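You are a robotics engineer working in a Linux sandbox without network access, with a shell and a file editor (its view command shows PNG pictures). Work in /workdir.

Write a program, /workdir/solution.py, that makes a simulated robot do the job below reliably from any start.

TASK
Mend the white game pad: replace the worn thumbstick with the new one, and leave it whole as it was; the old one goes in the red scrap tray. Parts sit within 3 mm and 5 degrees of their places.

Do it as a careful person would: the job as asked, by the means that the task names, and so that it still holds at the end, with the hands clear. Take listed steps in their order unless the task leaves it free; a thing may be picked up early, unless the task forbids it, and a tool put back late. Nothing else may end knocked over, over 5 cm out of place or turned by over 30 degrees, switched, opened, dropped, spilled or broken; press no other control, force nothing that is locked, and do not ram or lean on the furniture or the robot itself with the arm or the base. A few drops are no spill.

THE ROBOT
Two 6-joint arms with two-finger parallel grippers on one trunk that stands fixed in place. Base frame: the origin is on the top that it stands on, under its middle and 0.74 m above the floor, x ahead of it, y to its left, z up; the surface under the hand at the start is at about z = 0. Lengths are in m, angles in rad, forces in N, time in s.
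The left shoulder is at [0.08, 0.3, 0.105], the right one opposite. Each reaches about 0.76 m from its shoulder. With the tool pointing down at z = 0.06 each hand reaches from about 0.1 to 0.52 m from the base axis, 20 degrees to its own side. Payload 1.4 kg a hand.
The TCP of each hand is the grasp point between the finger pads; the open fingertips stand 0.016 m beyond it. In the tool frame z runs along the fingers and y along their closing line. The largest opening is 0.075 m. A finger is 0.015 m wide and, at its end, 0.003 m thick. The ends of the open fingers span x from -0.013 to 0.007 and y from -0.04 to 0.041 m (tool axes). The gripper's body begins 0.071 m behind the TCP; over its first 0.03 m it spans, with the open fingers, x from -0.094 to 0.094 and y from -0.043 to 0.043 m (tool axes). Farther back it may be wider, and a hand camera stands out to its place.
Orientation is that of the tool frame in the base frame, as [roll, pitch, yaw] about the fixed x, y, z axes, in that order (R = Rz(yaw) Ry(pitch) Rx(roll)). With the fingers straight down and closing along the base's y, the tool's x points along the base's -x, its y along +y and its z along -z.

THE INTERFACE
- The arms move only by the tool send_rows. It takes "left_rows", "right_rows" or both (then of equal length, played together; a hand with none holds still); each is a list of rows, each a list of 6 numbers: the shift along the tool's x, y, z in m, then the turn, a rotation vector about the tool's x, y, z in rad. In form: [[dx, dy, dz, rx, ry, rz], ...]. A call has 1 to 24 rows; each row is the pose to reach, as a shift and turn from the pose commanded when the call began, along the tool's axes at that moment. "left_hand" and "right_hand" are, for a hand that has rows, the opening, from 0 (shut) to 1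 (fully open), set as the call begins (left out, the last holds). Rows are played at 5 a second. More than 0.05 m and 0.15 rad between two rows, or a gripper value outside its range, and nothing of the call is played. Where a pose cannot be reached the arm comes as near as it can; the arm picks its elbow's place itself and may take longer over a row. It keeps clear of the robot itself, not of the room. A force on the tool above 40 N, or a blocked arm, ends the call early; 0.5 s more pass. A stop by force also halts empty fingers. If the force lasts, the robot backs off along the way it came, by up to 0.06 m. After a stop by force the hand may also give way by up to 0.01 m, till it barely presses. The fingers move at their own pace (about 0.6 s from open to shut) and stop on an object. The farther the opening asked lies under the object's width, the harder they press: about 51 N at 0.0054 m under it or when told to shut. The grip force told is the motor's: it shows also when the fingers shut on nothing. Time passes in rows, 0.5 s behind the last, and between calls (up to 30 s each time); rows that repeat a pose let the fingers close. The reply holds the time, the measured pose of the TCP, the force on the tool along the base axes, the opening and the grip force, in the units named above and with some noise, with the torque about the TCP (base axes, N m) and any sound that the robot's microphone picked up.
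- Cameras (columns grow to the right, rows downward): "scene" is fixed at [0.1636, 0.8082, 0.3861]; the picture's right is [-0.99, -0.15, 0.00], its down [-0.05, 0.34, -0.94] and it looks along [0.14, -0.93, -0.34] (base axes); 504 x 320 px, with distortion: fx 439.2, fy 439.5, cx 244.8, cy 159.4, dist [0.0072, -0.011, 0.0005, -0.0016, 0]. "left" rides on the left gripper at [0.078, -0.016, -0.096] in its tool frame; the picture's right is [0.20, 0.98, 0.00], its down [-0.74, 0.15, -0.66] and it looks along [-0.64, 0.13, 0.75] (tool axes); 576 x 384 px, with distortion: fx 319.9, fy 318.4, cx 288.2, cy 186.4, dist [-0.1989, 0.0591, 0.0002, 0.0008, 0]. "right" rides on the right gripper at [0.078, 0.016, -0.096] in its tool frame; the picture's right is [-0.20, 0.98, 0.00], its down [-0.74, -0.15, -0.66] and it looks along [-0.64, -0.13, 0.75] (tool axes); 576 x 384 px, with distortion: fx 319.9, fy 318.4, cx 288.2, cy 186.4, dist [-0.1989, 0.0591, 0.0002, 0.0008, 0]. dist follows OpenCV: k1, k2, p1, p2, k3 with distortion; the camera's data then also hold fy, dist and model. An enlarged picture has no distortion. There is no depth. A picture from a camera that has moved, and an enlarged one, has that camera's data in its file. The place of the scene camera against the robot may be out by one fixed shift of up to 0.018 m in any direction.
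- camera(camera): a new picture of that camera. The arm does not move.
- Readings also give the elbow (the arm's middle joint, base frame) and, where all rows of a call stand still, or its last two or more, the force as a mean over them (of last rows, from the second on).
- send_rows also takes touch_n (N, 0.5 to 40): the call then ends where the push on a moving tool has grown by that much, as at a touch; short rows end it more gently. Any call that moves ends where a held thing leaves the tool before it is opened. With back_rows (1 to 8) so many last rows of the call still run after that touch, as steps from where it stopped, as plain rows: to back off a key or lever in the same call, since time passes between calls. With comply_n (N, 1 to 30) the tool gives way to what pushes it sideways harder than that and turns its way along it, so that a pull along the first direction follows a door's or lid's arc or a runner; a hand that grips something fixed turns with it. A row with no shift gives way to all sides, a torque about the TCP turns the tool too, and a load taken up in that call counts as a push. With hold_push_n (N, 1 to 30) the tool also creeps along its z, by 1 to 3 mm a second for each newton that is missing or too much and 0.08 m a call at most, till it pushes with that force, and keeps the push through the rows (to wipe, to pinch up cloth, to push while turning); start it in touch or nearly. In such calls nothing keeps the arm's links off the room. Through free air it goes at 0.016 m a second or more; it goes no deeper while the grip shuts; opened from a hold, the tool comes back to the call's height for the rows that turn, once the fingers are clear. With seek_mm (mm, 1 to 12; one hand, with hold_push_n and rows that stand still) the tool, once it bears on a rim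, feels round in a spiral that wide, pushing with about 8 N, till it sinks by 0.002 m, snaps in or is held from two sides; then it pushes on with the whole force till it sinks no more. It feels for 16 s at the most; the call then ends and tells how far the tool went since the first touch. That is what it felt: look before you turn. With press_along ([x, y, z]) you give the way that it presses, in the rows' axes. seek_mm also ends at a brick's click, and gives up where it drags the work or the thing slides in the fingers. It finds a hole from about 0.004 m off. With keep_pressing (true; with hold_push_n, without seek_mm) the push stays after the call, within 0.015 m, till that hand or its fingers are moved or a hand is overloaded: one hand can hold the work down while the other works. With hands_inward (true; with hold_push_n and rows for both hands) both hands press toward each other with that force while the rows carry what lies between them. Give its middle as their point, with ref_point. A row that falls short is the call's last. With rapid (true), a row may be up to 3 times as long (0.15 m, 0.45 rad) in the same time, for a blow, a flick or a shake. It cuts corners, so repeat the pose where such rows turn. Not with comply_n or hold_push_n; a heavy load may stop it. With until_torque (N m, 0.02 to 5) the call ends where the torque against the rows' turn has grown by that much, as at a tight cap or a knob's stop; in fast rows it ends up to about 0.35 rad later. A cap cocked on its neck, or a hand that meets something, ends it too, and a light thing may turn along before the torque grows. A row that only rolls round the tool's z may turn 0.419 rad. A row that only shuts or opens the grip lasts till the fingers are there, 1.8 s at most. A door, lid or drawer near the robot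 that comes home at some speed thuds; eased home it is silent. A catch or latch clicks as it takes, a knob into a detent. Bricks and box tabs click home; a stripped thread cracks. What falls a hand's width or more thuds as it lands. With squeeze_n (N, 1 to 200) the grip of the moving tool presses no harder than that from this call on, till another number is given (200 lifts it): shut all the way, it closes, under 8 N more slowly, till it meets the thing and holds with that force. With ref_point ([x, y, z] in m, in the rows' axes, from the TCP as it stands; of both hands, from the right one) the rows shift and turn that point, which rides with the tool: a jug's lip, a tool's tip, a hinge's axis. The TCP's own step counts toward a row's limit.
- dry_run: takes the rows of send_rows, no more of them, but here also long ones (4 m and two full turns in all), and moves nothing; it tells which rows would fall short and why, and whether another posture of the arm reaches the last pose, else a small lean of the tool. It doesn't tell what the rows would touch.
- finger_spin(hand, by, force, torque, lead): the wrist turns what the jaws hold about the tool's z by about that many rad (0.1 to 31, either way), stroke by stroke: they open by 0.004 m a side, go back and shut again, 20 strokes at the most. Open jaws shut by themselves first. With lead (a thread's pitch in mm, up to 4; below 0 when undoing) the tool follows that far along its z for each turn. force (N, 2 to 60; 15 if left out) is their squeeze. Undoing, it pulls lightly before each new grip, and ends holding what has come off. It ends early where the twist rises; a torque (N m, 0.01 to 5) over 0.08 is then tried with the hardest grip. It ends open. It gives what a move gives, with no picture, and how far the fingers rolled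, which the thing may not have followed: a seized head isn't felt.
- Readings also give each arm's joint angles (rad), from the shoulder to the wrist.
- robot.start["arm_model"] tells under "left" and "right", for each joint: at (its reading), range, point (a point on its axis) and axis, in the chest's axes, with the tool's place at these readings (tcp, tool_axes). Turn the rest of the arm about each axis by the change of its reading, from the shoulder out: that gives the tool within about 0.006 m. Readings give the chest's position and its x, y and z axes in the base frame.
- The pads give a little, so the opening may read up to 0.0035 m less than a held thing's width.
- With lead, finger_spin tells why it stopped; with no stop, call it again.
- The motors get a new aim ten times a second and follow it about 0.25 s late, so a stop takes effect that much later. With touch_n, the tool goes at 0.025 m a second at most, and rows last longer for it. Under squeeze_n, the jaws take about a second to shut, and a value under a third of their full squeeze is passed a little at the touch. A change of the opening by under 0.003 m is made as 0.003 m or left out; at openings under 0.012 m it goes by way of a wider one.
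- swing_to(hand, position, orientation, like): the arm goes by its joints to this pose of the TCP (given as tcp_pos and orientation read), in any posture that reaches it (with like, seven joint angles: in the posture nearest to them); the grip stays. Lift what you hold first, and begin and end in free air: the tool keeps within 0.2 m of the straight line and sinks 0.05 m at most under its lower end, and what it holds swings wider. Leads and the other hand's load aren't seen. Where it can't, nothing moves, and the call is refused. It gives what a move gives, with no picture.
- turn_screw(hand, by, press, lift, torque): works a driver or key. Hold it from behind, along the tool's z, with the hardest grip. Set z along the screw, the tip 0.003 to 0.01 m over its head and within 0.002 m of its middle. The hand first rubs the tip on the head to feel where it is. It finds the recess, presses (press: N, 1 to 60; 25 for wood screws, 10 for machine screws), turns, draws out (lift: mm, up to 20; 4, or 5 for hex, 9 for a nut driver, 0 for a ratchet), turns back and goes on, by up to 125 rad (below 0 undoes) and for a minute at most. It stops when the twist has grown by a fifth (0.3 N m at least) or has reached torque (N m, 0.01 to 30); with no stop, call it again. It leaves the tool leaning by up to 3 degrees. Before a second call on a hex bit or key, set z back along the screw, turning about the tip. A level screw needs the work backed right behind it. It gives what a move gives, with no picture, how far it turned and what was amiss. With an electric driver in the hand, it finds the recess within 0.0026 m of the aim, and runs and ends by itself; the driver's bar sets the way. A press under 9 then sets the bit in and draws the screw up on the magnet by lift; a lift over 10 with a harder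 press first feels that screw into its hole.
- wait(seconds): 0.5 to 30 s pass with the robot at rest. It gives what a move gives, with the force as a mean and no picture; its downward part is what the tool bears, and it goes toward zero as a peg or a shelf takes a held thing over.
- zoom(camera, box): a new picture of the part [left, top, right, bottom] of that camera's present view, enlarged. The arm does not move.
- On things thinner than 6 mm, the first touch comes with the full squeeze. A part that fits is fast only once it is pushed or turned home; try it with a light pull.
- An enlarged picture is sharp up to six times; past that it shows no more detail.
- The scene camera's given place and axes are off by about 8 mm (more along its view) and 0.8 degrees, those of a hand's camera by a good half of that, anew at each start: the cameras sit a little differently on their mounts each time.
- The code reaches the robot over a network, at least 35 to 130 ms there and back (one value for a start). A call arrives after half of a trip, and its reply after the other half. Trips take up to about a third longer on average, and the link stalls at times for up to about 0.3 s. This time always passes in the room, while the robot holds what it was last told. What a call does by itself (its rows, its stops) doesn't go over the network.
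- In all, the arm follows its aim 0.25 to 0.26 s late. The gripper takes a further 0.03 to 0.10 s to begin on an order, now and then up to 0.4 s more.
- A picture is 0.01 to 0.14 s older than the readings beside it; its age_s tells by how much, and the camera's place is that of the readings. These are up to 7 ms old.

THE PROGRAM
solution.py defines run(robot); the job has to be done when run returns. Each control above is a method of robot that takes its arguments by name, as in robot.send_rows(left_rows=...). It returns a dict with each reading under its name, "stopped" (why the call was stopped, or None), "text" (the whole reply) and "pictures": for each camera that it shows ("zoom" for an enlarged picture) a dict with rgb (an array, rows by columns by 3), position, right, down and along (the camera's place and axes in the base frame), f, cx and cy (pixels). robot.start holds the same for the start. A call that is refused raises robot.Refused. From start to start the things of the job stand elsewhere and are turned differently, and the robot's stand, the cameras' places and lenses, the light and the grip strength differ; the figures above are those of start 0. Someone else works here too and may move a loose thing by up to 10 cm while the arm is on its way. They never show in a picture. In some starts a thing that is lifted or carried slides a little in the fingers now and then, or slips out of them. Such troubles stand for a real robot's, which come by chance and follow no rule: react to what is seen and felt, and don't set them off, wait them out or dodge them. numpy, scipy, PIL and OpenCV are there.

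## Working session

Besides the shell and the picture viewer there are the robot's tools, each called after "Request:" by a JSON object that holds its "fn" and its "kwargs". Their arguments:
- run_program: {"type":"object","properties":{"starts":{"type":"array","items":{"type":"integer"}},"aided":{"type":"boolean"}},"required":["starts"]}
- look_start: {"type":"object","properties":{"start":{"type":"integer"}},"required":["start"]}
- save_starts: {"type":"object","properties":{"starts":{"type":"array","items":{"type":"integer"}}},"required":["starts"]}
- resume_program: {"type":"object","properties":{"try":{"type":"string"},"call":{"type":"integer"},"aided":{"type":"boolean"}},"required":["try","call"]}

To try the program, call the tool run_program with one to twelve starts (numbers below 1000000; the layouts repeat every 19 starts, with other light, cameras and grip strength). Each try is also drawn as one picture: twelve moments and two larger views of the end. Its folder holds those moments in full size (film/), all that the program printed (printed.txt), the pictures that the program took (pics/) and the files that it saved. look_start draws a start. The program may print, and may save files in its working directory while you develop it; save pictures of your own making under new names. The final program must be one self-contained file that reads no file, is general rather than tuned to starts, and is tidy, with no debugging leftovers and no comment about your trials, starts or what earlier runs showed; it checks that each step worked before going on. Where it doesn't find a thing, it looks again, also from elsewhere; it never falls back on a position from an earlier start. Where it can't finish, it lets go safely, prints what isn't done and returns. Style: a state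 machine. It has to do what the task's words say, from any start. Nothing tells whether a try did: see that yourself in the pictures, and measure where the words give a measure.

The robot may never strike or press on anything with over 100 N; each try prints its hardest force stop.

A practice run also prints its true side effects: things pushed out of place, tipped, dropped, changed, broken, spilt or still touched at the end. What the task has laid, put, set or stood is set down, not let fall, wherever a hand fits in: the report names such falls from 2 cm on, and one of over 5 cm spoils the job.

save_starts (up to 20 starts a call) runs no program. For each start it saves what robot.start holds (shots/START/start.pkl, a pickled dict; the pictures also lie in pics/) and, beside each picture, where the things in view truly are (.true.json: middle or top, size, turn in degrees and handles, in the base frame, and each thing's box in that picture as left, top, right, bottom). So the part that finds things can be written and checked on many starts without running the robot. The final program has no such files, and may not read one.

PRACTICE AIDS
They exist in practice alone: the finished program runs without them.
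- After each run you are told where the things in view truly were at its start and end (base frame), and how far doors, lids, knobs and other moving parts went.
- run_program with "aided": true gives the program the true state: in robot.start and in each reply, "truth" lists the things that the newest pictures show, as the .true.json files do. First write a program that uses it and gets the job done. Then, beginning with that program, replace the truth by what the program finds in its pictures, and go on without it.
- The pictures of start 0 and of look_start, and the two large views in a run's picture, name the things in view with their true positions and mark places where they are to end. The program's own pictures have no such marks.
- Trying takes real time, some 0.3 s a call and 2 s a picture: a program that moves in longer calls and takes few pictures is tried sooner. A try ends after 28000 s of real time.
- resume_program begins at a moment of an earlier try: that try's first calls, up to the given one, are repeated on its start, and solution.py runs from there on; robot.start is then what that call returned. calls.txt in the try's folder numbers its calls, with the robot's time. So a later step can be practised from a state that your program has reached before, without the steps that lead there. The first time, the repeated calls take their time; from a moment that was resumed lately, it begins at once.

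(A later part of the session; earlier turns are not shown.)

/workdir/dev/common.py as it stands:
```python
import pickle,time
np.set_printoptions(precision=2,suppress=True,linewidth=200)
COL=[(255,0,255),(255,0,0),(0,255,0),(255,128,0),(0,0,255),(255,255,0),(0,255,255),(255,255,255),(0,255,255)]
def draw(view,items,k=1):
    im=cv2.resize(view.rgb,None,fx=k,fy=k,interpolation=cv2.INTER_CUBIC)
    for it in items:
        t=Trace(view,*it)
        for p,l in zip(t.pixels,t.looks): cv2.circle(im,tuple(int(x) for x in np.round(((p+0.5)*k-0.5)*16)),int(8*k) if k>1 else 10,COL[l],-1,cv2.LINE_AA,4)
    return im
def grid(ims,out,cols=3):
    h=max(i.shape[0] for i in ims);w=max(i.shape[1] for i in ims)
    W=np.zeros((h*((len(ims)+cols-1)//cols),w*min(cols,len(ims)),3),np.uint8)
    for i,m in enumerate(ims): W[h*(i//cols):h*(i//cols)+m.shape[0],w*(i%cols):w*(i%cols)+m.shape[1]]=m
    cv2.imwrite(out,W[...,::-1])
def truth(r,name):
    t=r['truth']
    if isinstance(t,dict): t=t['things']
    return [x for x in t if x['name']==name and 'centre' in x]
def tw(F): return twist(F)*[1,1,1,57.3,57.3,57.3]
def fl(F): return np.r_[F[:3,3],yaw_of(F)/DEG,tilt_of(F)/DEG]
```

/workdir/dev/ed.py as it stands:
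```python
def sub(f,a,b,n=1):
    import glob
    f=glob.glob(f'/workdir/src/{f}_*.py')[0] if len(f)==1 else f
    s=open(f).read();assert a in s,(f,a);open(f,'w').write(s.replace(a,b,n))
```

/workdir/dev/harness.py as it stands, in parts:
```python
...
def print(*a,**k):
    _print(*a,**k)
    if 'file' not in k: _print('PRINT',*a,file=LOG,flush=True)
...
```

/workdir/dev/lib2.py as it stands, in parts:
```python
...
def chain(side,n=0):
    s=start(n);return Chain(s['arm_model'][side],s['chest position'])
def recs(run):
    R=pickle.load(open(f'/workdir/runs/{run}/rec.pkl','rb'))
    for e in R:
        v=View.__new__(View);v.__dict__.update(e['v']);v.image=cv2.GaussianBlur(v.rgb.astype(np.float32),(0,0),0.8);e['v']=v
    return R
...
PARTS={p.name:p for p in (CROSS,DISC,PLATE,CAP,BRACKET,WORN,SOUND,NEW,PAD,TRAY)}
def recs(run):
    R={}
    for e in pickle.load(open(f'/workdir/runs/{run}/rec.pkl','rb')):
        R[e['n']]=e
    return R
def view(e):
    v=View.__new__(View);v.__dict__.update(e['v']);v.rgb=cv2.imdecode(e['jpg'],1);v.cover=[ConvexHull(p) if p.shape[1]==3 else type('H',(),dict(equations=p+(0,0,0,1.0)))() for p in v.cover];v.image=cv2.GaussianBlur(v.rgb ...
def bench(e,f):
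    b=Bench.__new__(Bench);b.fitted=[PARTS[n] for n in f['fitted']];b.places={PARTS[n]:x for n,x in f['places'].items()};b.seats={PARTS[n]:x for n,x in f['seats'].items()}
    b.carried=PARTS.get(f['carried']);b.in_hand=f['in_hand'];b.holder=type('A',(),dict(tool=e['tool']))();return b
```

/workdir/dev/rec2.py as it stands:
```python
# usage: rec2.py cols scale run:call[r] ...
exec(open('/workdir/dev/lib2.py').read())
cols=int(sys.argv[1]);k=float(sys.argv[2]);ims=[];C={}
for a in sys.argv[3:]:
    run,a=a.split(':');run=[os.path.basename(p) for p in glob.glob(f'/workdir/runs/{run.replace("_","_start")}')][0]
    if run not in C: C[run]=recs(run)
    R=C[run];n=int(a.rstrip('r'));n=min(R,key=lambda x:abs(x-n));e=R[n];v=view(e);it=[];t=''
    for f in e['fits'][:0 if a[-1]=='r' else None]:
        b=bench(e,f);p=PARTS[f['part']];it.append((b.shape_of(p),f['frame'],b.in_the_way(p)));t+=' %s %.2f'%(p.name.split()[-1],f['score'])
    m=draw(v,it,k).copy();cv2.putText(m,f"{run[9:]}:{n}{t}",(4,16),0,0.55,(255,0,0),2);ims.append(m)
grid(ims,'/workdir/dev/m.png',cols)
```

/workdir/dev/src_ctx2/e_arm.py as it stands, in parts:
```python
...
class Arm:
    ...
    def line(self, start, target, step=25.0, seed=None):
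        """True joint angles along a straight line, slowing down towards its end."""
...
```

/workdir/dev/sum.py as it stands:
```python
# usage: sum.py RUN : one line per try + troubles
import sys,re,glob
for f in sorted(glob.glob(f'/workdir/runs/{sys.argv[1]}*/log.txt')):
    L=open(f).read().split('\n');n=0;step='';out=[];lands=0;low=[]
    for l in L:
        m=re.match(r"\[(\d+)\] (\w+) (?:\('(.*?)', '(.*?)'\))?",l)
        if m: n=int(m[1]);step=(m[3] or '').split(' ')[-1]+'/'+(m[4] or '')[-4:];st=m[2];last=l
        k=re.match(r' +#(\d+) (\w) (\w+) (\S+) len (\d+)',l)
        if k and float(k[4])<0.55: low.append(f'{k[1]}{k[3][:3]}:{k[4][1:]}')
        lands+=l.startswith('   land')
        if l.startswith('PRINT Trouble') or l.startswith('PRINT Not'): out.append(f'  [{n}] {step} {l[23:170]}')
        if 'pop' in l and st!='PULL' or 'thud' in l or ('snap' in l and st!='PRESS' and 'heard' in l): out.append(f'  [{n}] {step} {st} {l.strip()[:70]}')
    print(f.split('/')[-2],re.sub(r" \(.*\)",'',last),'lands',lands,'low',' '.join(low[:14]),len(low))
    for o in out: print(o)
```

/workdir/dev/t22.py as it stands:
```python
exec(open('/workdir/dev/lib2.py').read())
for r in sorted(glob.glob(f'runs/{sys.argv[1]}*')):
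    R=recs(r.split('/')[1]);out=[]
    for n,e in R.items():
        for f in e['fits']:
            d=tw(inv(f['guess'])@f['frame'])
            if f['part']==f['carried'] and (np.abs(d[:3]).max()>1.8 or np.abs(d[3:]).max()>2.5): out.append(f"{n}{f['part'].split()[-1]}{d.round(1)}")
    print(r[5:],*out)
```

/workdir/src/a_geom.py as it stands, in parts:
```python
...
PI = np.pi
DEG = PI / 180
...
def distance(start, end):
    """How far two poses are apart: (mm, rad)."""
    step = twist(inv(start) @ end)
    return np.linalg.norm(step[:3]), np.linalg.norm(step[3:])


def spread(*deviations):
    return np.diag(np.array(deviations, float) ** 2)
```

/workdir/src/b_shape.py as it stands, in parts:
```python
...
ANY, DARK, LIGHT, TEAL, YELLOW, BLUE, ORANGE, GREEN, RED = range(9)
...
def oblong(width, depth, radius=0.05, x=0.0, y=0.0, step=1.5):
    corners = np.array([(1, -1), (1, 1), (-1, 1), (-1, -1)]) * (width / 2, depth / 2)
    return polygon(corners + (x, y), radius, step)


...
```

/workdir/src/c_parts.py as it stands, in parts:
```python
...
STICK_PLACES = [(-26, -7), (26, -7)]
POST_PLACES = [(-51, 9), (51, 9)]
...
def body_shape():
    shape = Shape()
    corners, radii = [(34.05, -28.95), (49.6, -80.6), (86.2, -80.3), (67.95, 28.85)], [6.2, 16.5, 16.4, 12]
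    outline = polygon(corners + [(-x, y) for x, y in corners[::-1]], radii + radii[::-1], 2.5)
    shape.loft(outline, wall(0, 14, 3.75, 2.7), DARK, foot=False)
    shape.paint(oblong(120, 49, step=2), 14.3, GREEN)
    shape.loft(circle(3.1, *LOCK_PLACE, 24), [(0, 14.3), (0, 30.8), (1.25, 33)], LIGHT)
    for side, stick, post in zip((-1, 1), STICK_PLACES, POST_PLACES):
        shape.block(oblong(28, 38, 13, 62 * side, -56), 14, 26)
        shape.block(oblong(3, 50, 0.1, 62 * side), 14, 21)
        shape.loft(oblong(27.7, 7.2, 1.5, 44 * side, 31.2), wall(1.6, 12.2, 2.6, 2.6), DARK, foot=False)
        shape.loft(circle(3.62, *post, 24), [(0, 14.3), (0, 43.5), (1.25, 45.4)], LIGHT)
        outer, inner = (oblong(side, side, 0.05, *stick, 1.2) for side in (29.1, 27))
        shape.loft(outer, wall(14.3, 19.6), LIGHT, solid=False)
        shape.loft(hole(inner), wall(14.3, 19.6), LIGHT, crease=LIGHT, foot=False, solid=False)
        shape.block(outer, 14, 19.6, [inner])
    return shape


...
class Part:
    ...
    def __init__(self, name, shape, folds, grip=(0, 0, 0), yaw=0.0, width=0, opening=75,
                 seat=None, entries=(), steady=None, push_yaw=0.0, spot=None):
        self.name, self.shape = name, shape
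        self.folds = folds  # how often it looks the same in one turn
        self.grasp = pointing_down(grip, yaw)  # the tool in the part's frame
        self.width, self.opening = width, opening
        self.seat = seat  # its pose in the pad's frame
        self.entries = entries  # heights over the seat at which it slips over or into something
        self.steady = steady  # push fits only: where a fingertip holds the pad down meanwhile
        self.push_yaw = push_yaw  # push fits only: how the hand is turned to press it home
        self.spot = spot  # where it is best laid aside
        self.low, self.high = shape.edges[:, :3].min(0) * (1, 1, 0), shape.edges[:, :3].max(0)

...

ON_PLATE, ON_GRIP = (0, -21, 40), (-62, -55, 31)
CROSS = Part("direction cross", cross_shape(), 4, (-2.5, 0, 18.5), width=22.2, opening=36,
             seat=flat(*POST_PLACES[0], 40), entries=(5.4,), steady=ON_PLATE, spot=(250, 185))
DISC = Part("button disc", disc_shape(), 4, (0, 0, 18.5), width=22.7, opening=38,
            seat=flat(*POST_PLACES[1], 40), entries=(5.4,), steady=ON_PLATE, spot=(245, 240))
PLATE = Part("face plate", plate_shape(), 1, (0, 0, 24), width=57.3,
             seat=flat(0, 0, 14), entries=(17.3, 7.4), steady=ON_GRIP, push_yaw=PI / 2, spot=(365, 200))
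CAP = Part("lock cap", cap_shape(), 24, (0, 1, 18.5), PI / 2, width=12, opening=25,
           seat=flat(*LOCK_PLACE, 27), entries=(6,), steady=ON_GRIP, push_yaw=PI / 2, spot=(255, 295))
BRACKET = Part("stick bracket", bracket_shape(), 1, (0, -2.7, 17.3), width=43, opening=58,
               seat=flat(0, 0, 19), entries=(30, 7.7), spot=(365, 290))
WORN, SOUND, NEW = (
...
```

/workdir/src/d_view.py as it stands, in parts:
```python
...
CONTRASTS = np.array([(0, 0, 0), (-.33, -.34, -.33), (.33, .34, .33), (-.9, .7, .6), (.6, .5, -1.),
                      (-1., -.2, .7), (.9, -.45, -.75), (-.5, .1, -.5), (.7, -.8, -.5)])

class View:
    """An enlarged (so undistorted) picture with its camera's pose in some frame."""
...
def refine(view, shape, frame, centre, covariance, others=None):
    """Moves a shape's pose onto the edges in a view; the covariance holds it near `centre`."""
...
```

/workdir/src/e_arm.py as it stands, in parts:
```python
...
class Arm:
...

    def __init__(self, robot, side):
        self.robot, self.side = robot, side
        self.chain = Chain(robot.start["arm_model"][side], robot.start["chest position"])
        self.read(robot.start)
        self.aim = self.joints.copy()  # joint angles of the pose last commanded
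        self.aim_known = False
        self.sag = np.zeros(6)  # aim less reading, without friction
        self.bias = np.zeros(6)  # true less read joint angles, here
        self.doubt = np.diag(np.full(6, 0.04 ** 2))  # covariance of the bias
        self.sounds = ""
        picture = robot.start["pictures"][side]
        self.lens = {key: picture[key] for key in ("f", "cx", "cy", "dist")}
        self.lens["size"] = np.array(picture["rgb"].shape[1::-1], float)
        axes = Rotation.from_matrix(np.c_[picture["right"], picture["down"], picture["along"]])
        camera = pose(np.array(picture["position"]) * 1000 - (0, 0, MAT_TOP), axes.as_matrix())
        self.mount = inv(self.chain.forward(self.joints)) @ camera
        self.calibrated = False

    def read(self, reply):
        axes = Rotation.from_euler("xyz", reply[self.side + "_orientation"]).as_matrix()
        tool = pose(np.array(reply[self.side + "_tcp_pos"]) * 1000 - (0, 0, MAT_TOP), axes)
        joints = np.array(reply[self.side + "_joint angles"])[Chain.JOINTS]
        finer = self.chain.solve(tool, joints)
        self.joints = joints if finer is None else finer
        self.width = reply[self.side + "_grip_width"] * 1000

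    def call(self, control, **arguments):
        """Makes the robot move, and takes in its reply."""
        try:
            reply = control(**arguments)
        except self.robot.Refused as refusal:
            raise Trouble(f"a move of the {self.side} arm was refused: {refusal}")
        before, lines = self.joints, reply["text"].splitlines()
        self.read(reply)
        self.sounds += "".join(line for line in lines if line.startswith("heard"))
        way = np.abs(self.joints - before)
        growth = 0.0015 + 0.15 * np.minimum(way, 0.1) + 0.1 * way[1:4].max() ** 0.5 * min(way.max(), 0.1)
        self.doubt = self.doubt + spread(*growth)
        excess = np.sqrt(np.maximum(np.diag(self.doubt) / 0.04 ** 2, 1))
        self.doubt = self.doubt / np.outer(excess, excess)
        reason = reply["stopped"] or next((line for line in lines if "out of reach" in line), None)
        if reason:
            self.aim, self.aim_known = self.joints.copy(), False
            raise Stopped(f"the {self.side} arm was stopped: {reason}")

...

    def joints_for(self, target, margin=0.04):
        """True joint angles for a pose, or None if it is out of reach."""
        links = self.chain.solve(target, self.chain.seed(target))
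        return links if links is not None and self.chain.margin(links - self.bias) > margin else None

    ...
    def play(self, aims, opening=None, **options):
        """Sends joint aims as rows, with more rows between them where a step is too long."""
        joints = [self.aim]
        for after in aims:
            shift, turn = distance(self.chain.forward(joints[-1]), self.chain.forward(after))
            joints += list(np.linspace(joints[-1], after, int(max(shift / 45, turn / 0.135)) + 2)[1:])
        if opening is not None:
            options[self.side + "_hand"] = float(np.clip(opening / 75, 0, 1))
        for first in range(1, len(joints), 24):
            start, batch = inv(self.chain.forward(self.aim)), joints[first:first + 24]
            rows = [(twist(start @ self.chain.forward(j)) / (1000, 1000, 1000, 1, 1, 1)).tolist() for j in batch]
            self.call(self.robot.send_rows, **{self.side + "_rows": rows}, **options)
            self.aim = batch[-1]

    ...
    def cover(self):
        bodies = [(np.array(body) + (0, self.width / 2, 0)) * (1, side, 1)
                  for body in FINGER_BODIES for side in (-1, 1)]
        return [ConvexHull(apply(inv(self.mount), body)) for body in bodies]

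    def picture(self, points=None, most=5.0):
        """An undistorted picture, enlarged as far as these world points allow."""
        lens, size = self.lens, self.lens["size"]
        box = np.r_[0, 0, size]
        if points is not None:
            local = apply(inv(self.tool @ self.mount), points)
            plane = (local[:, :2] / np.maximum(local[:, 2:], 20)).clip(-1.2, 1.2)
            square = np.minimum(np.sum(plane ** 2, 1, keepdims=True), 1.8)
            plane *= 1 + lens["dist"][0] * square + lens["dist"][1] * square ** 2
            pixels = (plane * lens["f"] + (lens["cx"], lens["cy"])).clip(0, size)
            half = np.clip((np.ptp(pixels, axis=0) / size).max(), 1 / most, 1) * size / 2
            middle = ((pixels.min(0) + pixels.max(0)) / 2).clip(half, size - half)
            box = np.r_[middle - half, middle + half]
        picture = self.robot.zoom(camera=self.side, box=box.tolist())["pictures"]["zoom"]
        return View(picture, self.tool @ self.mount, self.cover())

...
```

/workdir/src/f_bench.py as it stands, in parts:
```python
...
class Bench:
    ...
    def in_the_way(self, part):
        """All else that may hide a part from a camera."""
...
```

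View /workdir/runs/040_start22/film.png

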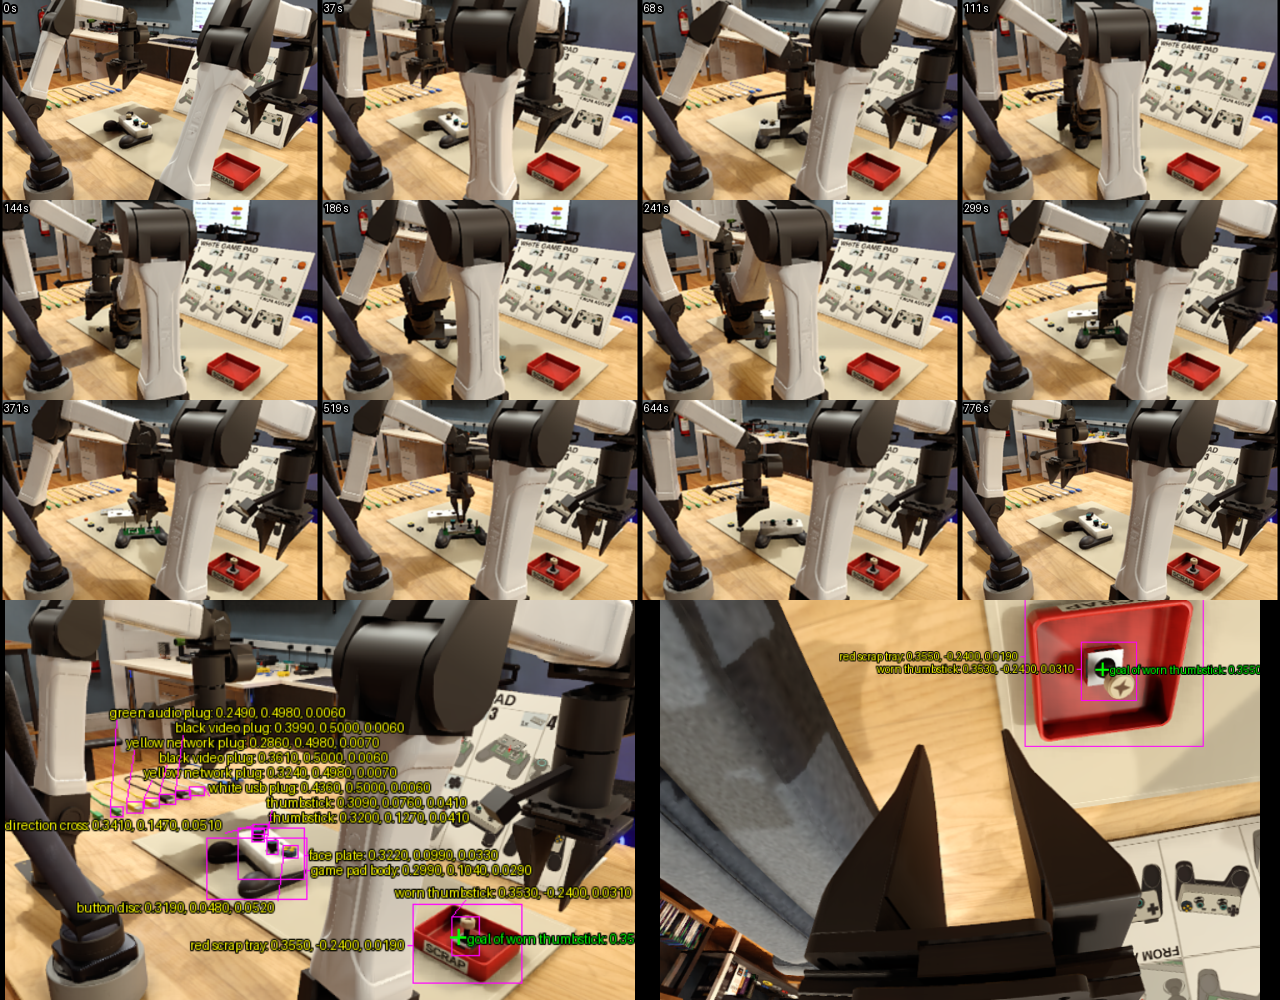

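```bash
cd /workdir && python3 dev/lg.py 040_start31 30 135 -v | cut -c1-150
```

```text
040_start31
#30 l pad 0.75 len 65 d [0.2 -0.8 -0.2 0.1 -0.5 -0.1]
land [0.4 1.2 -0.9 -0.3 0.1 -0.1] sag [-1. 0. -4. 5. -4. -2.]
#32 l pad 0.74 len 69 d [0.2 -0.2 -0. -0. 0. 0.1]
grip (0, 45) w 57.8
[33] CARRY t=76
#35 l pad 0.75 len 61 d [0.1 0. 0.1 0.4 -0.1 -0.1]
[35] SET_DOWN t=79
from z 24.6
dip 8 z 23.3 [-7.3 5.1 1.7]
strain left 0 [-0.5 -1.1 -0.7 -0.2 -0.1 0.2] [-1.5 2.2 -0.5]
grip (75,) w 74.9
#41 l pad 0.78 len 82 d [-1.2 2.2 2.5 0.2 0.6 0.2]
[41] NEXT t=89
PRINT Done: game pad to the work place
[41] PLAN ('direction cross', 'aside') t=89 real=164
way left [285. 105. 40. -35. 0.] -> [250. 185. 0. -35. 0.] True
[41] FIND t=89
#43 l pad 0.78 len 78 d [2.4 5.7 1.5 0. -0.1 0.1]
[43] STEADY t=91
#47 r pad 0.69 len 75 d [-0. -3.6 1.1 1. 0.6 -4.7]
#49 r pad 0.66 len 64 d [-1.1 -1.4 -0.3 0. -0. -0.]
from z 48.8
dip 4 z 43.8 [0.4 -0.5 3.8]
strain right -10.0 [3.9 37.5 6.2 -7.1 0.7 -1.1] [-2.4 1. 6.3]
[52] GRASP t=110
land [-1.3 0.4 1.2 0.2 0.1 0.2] sag [-0. -4. -2. 5. -3. 2.]
#54 l pad 0.77 len 62 d [0.3 -1.1 -0.8 -0. -0. -0.2]
land [-0.6 1. -0.1 -0.2 -0.3 0.1] sag [0. -2. -3. 7. -5. 2.]
#56 l pad 0.77 len 63 d [0.4 0.2 0.3 -0. -0.1 0.1]
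grip (0, 45) w 22.0
[57] PULL t=118
strain left 6 [0.2 0.8 -3.8 0.1 -0.5 -0.1] [4.9 -3.9 -3.4]
strain left 9 [4.1 0.7 -5.8 -0. 0.4 -0.1] [2.3 -1.6 -4.5]
#60 l cross 0.70 len 65 d [0.6 0.2 -0.8 -0.4 -0.3 -0.2]
#61 l pad 0.60 len 37 d [-4.9 0.9 3.3 -0. -0.3 0.1]
MEASURE [0.9 0.7 1.9 -0.3 0.6 -0.1]
PRINT Trouble in state 'pull': the direction cross does not come off
[61] RECOVER t=121
strain right 0 [-0.1 -0.5 1.1 0.3 0.2 0.1] [-0.4 -0.5 -0.9]
[63] UNLOAD t=126
grip (36,) w 36.1
[65] LOCATE t=129
#69 l pad 0.74 len 73 d [-0.4 0.7 -2.4 0. 0.4 -0.1]
#70 l cross 0.70 len 96 d [0.1 -0. -0.3 -0.5 -0. -0.]
OFF direction cross [0.1 -0. -0.3 -0.5 -0. -0.]
[70] PLAN ('direction cross', 'aside') t=140 real=225
way left [289. 110. 40. -35. 0.] -> [250. 185. 0. -35. 0.] True
[70] FIND t=140
#72 l pad 0.79 len 72 d [-0.4 -0.4 -0.6 -0. 0.1 -0.1]
[72] STEADY t=142
#76 r pad 0.69 len 45 d [-5.6 -1.5 2.6 0.2 0.7 -3.5]
#78 r pad 0.68 len 45 d [-0.5 -1.6 -0.9 -0.2 -0. -0.1]
from z 42.2
dip 4 z 37.0 [-1.8 0.6 4.2]
strain right -10.0 [-2.6 2. 1.4 -0.1 0.1 -0.5] [-2.2 -7.1 10.9]
[81] GRASP t=160
land [0.5 -0.2 1.9 -0. 0.3 -0.3] sag [0. -4. -5. 9. -5. -0.]
#83 l pad 0.78 len 60 d [0.4 -0.2 -0.9 -0. -0. -0.]
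grip (0, 45) w 22.0
[84] PULL t=165
strain left 6 [0.1 0.3 -0.9 -0.2 0. -0.] [3.5 -3.6 -4.5]
call 86 send_rows ['heard: pop'] None
strain left 9 [1.9 1.4 -10.3 0. -1.1 -0.2] [0.7 0.9 -3.]
#87 l cross 0.70 len 65 d [0.2 -0. -0.3 -0.9 -0.1 -0.6]
#88 l pad 0.82 len 40 d [0.2 1.2 0.9 0. -0.1 0.]
MEASURE [-1.4 -0.1 9.7 -1. -1.1 -0.5]
[88] LIFT t=168
#89 l cross 0.71 len 65 d [0. -0. -0.1 -0.3 -0.1 -0.1]
#90 l pad 0.82 len 40 d [-0.1 0. 0. 0. 0. -0.]
MEASURE [-1.3 -0.2 9.6 -1.3 -1.2 -0.6]
#92 l cross 0.71 len 65 d [-0. 0. 0. -0.2 0. -0.1]
#93 l pad 0.82 len 42 d [-0.6 -0.4 -0.4 0.1 0.1 -0.2]
MEASURE [-2.7 -0.7 16.4 -0.5 0.6 0.4]
[93] CARRY t=171
#95 l cross 0.72 len 65 d [-0. 0. 0. 0.1 -0.1 -0.]
[95] SET_DOWN t=174
from z 23.2
dip 8 z 18.6 [-3.4 0.7 8.1]
strain left 0 [0.2 1.1 -0.4 -0. 0.2 -0.2] [-1. 0.3 -0.1]
grip (36,) w 36.1
#101 l cross 0.65 len 100 d [-0.6 0.6 2. 0. -0. 0.7]
[101] NEXT t=183
PRINT Done: direction cross aside
[101] PLAN ('button disc', 'aside') t=183 real=283
way left [372. 51. 40. -36. 0.] -> [245. 240. 0. -35. 0.] True
[101] FIND t=183
strain right 0 [3.9 -1.9 0.5 0.4 1.1 0.2] [-1.6 0.3 1.9]
#107 l pad 0.82 len 53 d [0.2 -9.6 -6.7 -0.2 -0.4 -0.5]
[107] STEADY t=199
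#111 r pad 0.66 len 76 d [6. 4.3 -1.4 -0. -0.7 -4.2]
#113 r pad 0.65 len 66 d [-0.7 -1.3 -0.9 -0.1 -0.1 0.1]
from z 45.9
dip 4 z 41.5 [0.1 -1.1 4.3]
strain right -10.0 [1.9 34.8 6. -6.5 0.4 -1.4] [0.4 0. 6.5]
[116] GRASP t=218
land [-0.7 -0.3 -3.5 0.1 -0.1 0.] sag [0. -5. 1. 3. -4. 0.]
#118 l pad 0.85 len 52 d [-0. -1. -0.3 -0.1 -0.1 0.]
land [0.3 0.5 2.1 -0. -0. 0.2] sag [1. -4. -4. 7. -4. 2.]
#120 l pad 0.84 len 51 d [-0.2 -0.2 -0. -0.1 -0. -0.]
land [0.8 0.1 -1.7 -0. -0.2 0.1] sag [0. 0. -7. 8. -5. 3.]
#122 l pad 0.85 len 52 d [-0.1 0.3 0.1 -0. -0.1 0.]
land [-0.5 -0.1 -2.7 -0. -0.5 -0.3] sag [1. 4. -7. 9. -5. 1.]
#124 l pad 0.85 len 52 d [0.5 -0.1 -0. -0. -0. 0.]
land [-0.6 -1. 1.1 0. -0.2 0.] sag [-0. 4. -10. 12. -5. -0.]
#126 l pad 0.85 len 52 d [0.2 -0.2 -0.2 -0. 0. -0.1]
grip (0, 45) w 22.4
[127] PULL t=236
strain left 6 [0.3 0.2 -1.3 -0.2 0.1 -0.] [3.4 -1.8 -1.9]
strain left 9 [-0.2 1. -5.9 -0. -0.5 -0.2] [1.9 -0.8 -4.2]
#130 l disc 0.78 len 69 d [0.6 -0. -0.7 -0. -1.5 -0.1]
#131 l pad 0.79 len 42 d [0.7 -0.3 4.5 -0. -0.9 0.]
MEASURE [0.3 -0.1 0.2 -0. -1.2 -0.1]
PRINT Trouble in state 'pull': the button disc does not come off
[131] RECOVER t=238
strain right 0 [1. -0.2 0.6 0.3 0.3 0.2] [0.5 0.9 0.1]
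[133] UNLOAD t=243
grip (38,) w 37.6
[135] LOCATE t=247
```

```bash
cd /workdir && grep -ho "\['heard[^]]*\]" runs/*/log.txt | sort | uniq -c; grep -h "heard" runs/*/log.txt | awk '{print $3}' | sort | uniq -c; python3 dev/lg.py 040_start25 412 430 -v | cut -c1-130; python3 dev/lg.py 040_start26 395 428 -v | cut -c1-130; grep -n "^2[0-9][0-9]" runs/040_start22/calls.txt | head -3 | cut -c1-300
```

```text
     51 ['heard: pop']
     38 ['heard: snap']
      4 heard:
     89 send_rows
040_start25
[413] INSPECT t=654
#414 l pad 0.81 len 51 d [-1.2 -0. 0.5 0. 0.2 -0.1]
#415 l disc 0.80 len 92 d [-0.1 -0.1 -0.1 -0.6 0.1 -0.]
OFF button disc [-0.1 -0.1 -0.1 -0.6 0.1 -0.]
[415] PRESS t=654
land [-0.4 0.2 -1.9 0.1 -0.5 0.3] sag [-1. -1. -8. 7. -3. 0.]
#418 l pad 0.82 len 45 d [1.6 0.4 -0.1 0.1 -0.2 0.]
from z 71.2
dip 6 z 67.6 [-1.3 1.3 3.6]
call 420 send_rows ['heard: snap'] None
strain left -6 [-0.3 0.1 1.6 0. 0.1 0.] [-5.3 4.1 2.3]
call 421 send_rows ['heard: pop'] None
strain left 0.0 [-0.5 1.2 0.9 0. 0.2 -0.2] [0.4 -1. 1.3]
call 422 send_rows ['heard: snap'] None
grip (38,) w 37.9
[423] INSPECT t=667
#424 l pad 0.81 len 49 d [-0.3 0.4 -0.2 0. 0.1 0.2]
#425 l disc 0.83 len 82 d [-0. -0.1 -0.8 -0.4 0.4 -0.1]
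OFF button disc [-0. -0.1 -0.8 -0.4 0.4 -0.1]
[425] NEXT t=667
PRINT Done: button disc onto its seat
[425] PLAN ('game pad', 'back') t=667 real=931
way left [321. 75. 0. -35. 0.] -> [280. 150. 0. -96. 0.] True
[425] FIND t=667
#427 l pad 0.75 len 84 d [0.6 -3. 0.1 0.1 0.6 0.1]
[427] GRASP t=670
land [0.2 -0.7 -1.1 -0.1 0.1 -0.3] sag [-2. -0. -7. 4. -4. -3.]
#429 l pad 0.69 len 79 d [-0.6 -0.2 0.1 0.1 0.1 0.1]
grip (0, 45) w 57.8
[430] CARRY t=676
040_start26
[396] INSPECT t=630
#397 l pad 0.81 len 54 d [-0.8 0.1 0.2 -0. 0.1 0.1]
#398 l disc 0.84 len 100 d [-0.3 -0.1 0.1 -0.3 -0.7 -0.2]
OFF button disc [-0.3 -0.1 0.1 -0.3 -0.7 -0.2]
[398] PRESS t=630
call 400 send_rows ['left hand out of reach, approached as far as the arm can: row 2 (row 2: joint 4 at its end (1 is at the shoul
PRINT Trouble in state 'press': the left arm was stopped: left hand out of reach, approached as far as the arm can: row 2 (row 2: 
[400] RECOVER t=633
grip (38,) w 38.1
[404] LOCATE t=637
#408 l pad 0.76 len 47 d [0.1 0.1 0. 0.1 -0. 0.1]
#409 l disc 0.85 len 87 d [-0.3 -0. 0. -0.5 -0.5 -0.1]
OFF button disc [-0.3 -0. 0. -0.5 -0.5 -0.1]
[409] INSPECT t=642
#410 l pad 0.82 len 51 d [-0. 0. -0.1 -0. -0. 0.]
#411 l disc 0.84 len 100 d [-0.1 -0.1 -0.1 -0.4 -0.7 -0.2]
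OFF button disc [-0.1 -0.1 -0.1 -0.4 -0.7 -0.2]
[411] PRESS t=642
land [-0.4 -0.4 -0.4 -0.2 -0. 0.1] sag [-3. 1. -8. 6. -4. 0.]
#414 l pad 0.81 len 49 d [0.8 -0.3 0.1 -0. 0. -0.1]
from z 69.8
dip 6 z 67.2 [-5.2 2.9 2.2]
strain left -6 [-0.1 0.4 0.5 -0. 0.1 -0.1] [-6. 4.3 3.5]
call 417 send_rows ['heard: snap'] None
strain left -10 [-0.2 -0.1 1.5 -0. 0.1 -0.1] [-6. 4.5 7.7]
call 418 send_rows ['heard: pop'] None
strain left 0.0 [-0.3 0.4 1.1 0.1 0.3 -0.1] [0.8 1.3 2.8]
call 419 send_rows ['heard: snap'] None
grip (38,) w 38.1
[420] INSPECT t=657
#421 l pad 0.80 len 52 d [-0.9 0.3 -0.1 -0.1 0.1 0.1]
#422 l disc 0.85 len 82 d [-0.2 -0.1 -0.7 -0.4 -0.4 -0.3]
OFF button disc [-0.2 -0.1 -0.7 -0.4 -0.4 -0.3]
[422] NEXT t=657
PRINT Done: button disc onto its seat
[422] PLAN ('game pad', 'back') t=657 real=901
way left [326. 71. 0. -36. 0.] -> [331. 203. 0. -43. 0.] True
[422] FIND t=657
#424 l pad 0.78 len 87 d [1.1 -0.4 -0.7 0.1 -0. 0.1]
[424] GRASP t=660
land [0.3 -0.2 0.3 0.3 0.2 -0.2] sag [-2. 0. -8. 5. -2. -1.]
#426 l pad 0.74 len 76 d [0.6 -0.1 0.5 0.2 -0.1 -0.]
grip (0, 45) w 57.9
[427] CARRY t=666
200:200 332.6 s zoom
201:201 335.3 s send_rows
202:202 335.4 s zoom
```

```bash
cd /workdir && python3 dev/rec2.py 3 0.75 040_31:49 040_31:113 040_31:111 040_22:334 040_28:99 040_24:108
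```

```text
(no output)
```

View /workdir/dev/m.png

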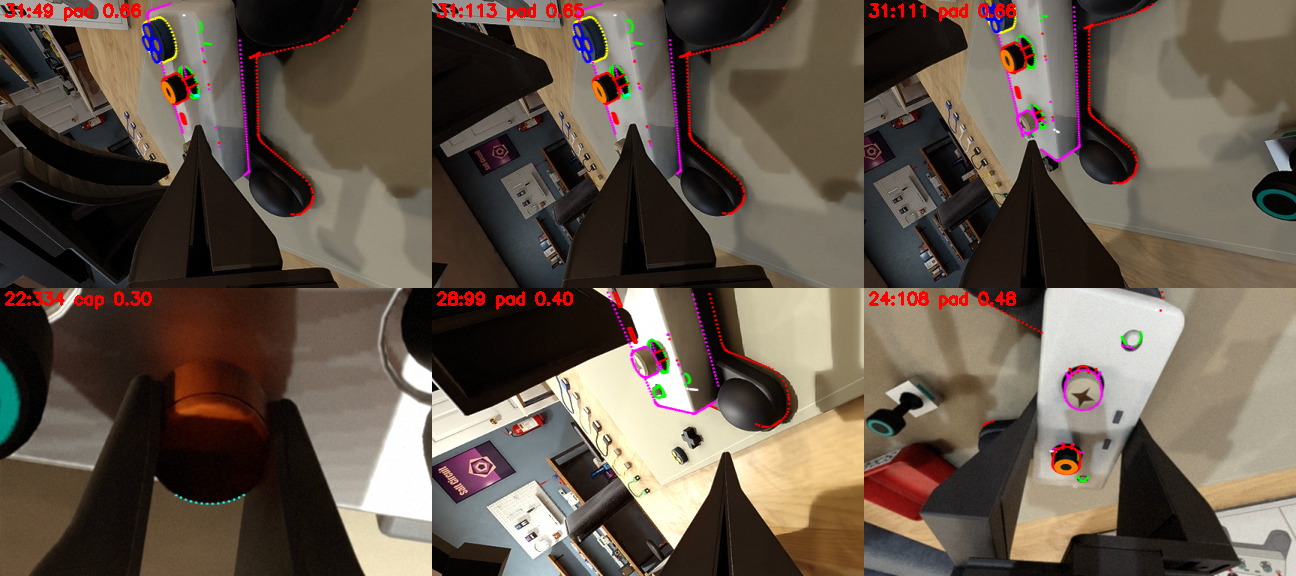

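```bash
cd /workdir && python3 dev/t22.py 040; python3 dev/t22.py 039; python3 dev/sum.py 039 | cut -c1-200
```

```text
040_start22 138cap[-0.3  1.4 -1.9 -0.1  0.1  0. ] 184bracket[-0.2 -0.  -5.2 -0.7 -1.  -0.1] 360plate[ 0.8 -0.3 -6.7 -0.3 -1.8  0.3]
040_start24 136cap[-0.3  1.1 -1.9  0.3 -0.  -0. ]
040_start25
040_start26
040_start27
040_start28
040_start31 192disc[ 0.3 -0.1 -0.5 -0.  -3.3  0. ]
040_start32
039_start1
039_start10
039_start11 139cap[-0.3  1.  -1.9 -0.5  0.   0. ]
039_start2 196thumbstick[ 0.8  0.  -2.3  0.1  0.8 -0.1]
039_start3
039_start4
039_start1 [196] RECOVER t=329 real=495 lands 13 low  0
  [193] thumbstick/seat 'find': the left arm was stopped: left hand out of reach, approached as far as the arm can: row 11 (row 11: the arm would meet the other arm; short
039_start10 [93] RECOVER t=167 real=268 lands 10 low  0
  [89] disc/side 'set_down': the left arm was stopped: stopped in row 1 (left hand): the force on the tool passed its limit at 40 N (the readings are from after the
039_start11 [151] RECOVER t=266 real=422 lands 8 low 15thu:.00 16thu:.30 17thu:.46 3
  [147] cap/side 'set_down': the left arm was stopped: stopped in row 2 (left hand): the force on the tool passed its limit at 40 N (the readings are from after the
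039_start2 [466] FINISH  t=724 real=894 lands 85 low  0
039_start3 [38] RECOVER t=89 real=149 lands 7 low 15thu:.40 16thu:.00 17thu:.00 18thu:.00 21thu:.54 5
  [24] thumbstick/side 'grasp': the fingers do not get into place around the new thumbstick
039_start4 [86] RECOVER t=151 real=235 lands 5 low 12tra:.00 13tra:.00 14tra:.00 3
  [85] plate/side 'find': the left arm was stopped: stopped in row 15 (left hand): the arm was blocked (arm near the other arm); the commanded pose is now the measur
```

```bash
cd /workdir && cp -r src dev/src_ctx4 && cat > dev/e_5a.py <<'EOF'
exec(open('dev/ed.py').read())
# parts
sub('c','''    for side, stick, post in zip((-1, 1), STICK_PLACES, POST_PLACES):''','''    for side, stick, post in zip((-1, 1), STICK_PLACES, POST_PLACES):''')
sub('c','''oblong(side, side, 0.05, *stick, 1.2) for side in (29.1, 27))''','''oblong(size, size, 0.05, *stick, 1.2) for size in (29.1, 27))''')
sub('c','''entries=(), steady=None, push_yaw''','''entries=(), holds=(), push_yaw''')
sub('c','''        self.steady = steady  # push fits only: where a fingertip holds the pad down meanwhile
''','''        self.holds = holds  # push fits only: where the pad can be held down while it is pulled off
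''')
sub('c','''ON_PLATE, ON_GRIP = (0, -21, 40), (-62, -55, 31)
''','''# Where a fingertip holds the pad down (x, y, z), and how far its hand then leans away.
ON_PLATE, LEFT_GRIP, RIGHT_GRIP = (0, -19, 40, 55 * DEG), (-62, -55, 31, 46 * DEG), (62, -55, 31, 46 * DEG)
''')
sub('c','steady=ON_PLATE, spot=(250, 185)','holds=(ON_PLATE, LEFT_GRIP), spot=(262, 175)')
sub('c','steady=ON_PLATE, spot=(245, 240)','holds=(ON_PLATE, RIGHT_GRIP), spot=(268, 228)')
sub('c','steady=ON_GRIP, push_yaw=PI / 2, spot=(365, 200)','holds=(LEFT_GRIP, RIGHT_GRIP),\n             push_yaw=PI / 2, spot=(375, 200)')
sub('c','steady=ON_GRIP, push_yaw=PI / 2, spot=(255, 295)','holds=(LEFT_GRIP, RIGHT_GRIP),\n           push_yaw=PI / 2, spot=(272, 290)')
sub('c','spot=(365, 290)','spot=(372, 295)')
# looks
sub('d','''(-1., -.2, .7), (.9, -.45, -.75),''','''(-.7, -.35, .2), (.4, -.55, -.65),''')
# arm
sub('e','''    def __init__(self, robot, side):
        self.robot, self.side = robot, side
''','''    def __init__(self, robot, side, listener):
        self.robot, self.side, self.listener = robot, side, listener
''')
sub('e','''        self.sounds = ""
''','')
sub('e','''        self.sounds += "".join(line for line in lines if line.startswith("heard"))
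''','''        self.listener(reply)
''')
sub('e','''        picture = self.robot.zoom(camera=self.side, box=box.tolist())["pictures"]["zoom"]
        return View(picture, self.tool @ self.mount, self.cover())''','''        reply = self.robot.zoom(camera=self.side, box=box.tolist())
        self.listener(reply)
        return View(reply["pictures"]["zoom"], self.tool @ self.mount, self.cover())''')
sub('e','''    def joints_for(self, target, margin=0.04):''','''    def joints_for(self, target, margin=0.05):''')
sub('e','''        for after in aims:
            shift''','''        for after in np.clip(aims, self.chain.low + 0.015, self.chain.high - 0.015):
            shift''')
EOF
python3 dev/e_5a.py
cat > dev/t23.py <<'EOF'
# rescoring recorded cap / disc fits with the present looks
exec(open('/workdir/dev/lib2.py').read())
import collections
def trial(tag):
    out=collections.defaultdict(list)
    for run,R in RR.items():
        for n,e in R.items():
            for f in e['fits']:
                p=PARTS[f['part']]
                if p not in (CAP,DISC): continue
                b=bench(e,f);v=V[run,n]
                cov=spread(2,2,2,.03,.03,.03)
                g=refine(v,p.shape,f['frame'],f['frame'],cov,b.in_the_way(p))
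                out[p.name].append((g.score,f['score'],distance(g.frame,f['frame'])[0]))
    for k,a in out.items():
        a=np.array(a);print(tag,k,len(a),'new',np.percentile(a[:,0],[0,2,10,50]).round(2),'old',np.percentile(a[:,1],[0,2,10,50]).round(2),'move',np.percentile(a[:,2],[50,90,100]).round(2))
RR={os.path.basename(r):recs(os.path.basename(r)) for r in sorted(glob.glob('/workdir/runs/040*'))}
V={(run,n):view(e) for run,R in RR.items() for n,e in R.items() if any(f['part'] in('lock cap','button disc') for f in e['fits'])}
for o,b in (((.9,-.45,-.75),(-1,-.2,.7)),((.4,-.55,-.65),(-.7,-.35,.2)),((.3,-.55,-.65),(-.6,-.35,.1)),((0.1,-.55,-.65),(-.45,-.35,-.1))):
    CONTRASTS[ORANGE]=o;CONTRASTS[BLUE]=b;trial(str(o))
EOF
python3 dev/t23.py
```

```text
(0.9, -0.45, -0.75) button disc 94 new [0.48 0.52 0.62 0.7 ] old [0.51 0.55 0.63 0.71] move [0.07 0.17 0.39]
(0.9, -0.45, -0.75) lock cap 75 new [0.48 0.52 0.69 0.96] old [0.3  0.53 0.7  0.96] move [0.08 0.3  0.67]
(0.4, -0.55, -0.65) button disc 94 new [0.48 0.52 0.62 0.7 ] old [0.51 0.55 0.63 0.71] move [0.07 0.16 0.35]
(0.4, -0.55, -0.65) lock cap 75 new [0.45 0.52 0.69 0.92] old [0.3  0.53 0.7  0.96] move [0.15 0.59 1.05]
(0.3, -0.55, -0.65) button disc 94 new [0.48 0.52 0.61 0.7 ] old [0.51 0.55 0.63 0.71] move [0.08 0.16 0.3 ]
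(0.3, -0.55, -0.65) lock cap 75 new [0.45 0.48 0.66 0.91] old [0.3  0.53 0.7  0.96] move [0.14 0.58 1.02]
(0.1, -0.55, -0.65) button disc 94 new [0.48 0.52 0.61 0.7 ] old [0.51 0.55 0.63 0.71] move [0.08 0.16 0.31]
(0.1, -0.55, -0.65) lock cap 75 new [0.4  0.47 0.53 0.9 ] old [0.3  0.53 0.7  0.96] move [0.13 0.44 1.12]
```

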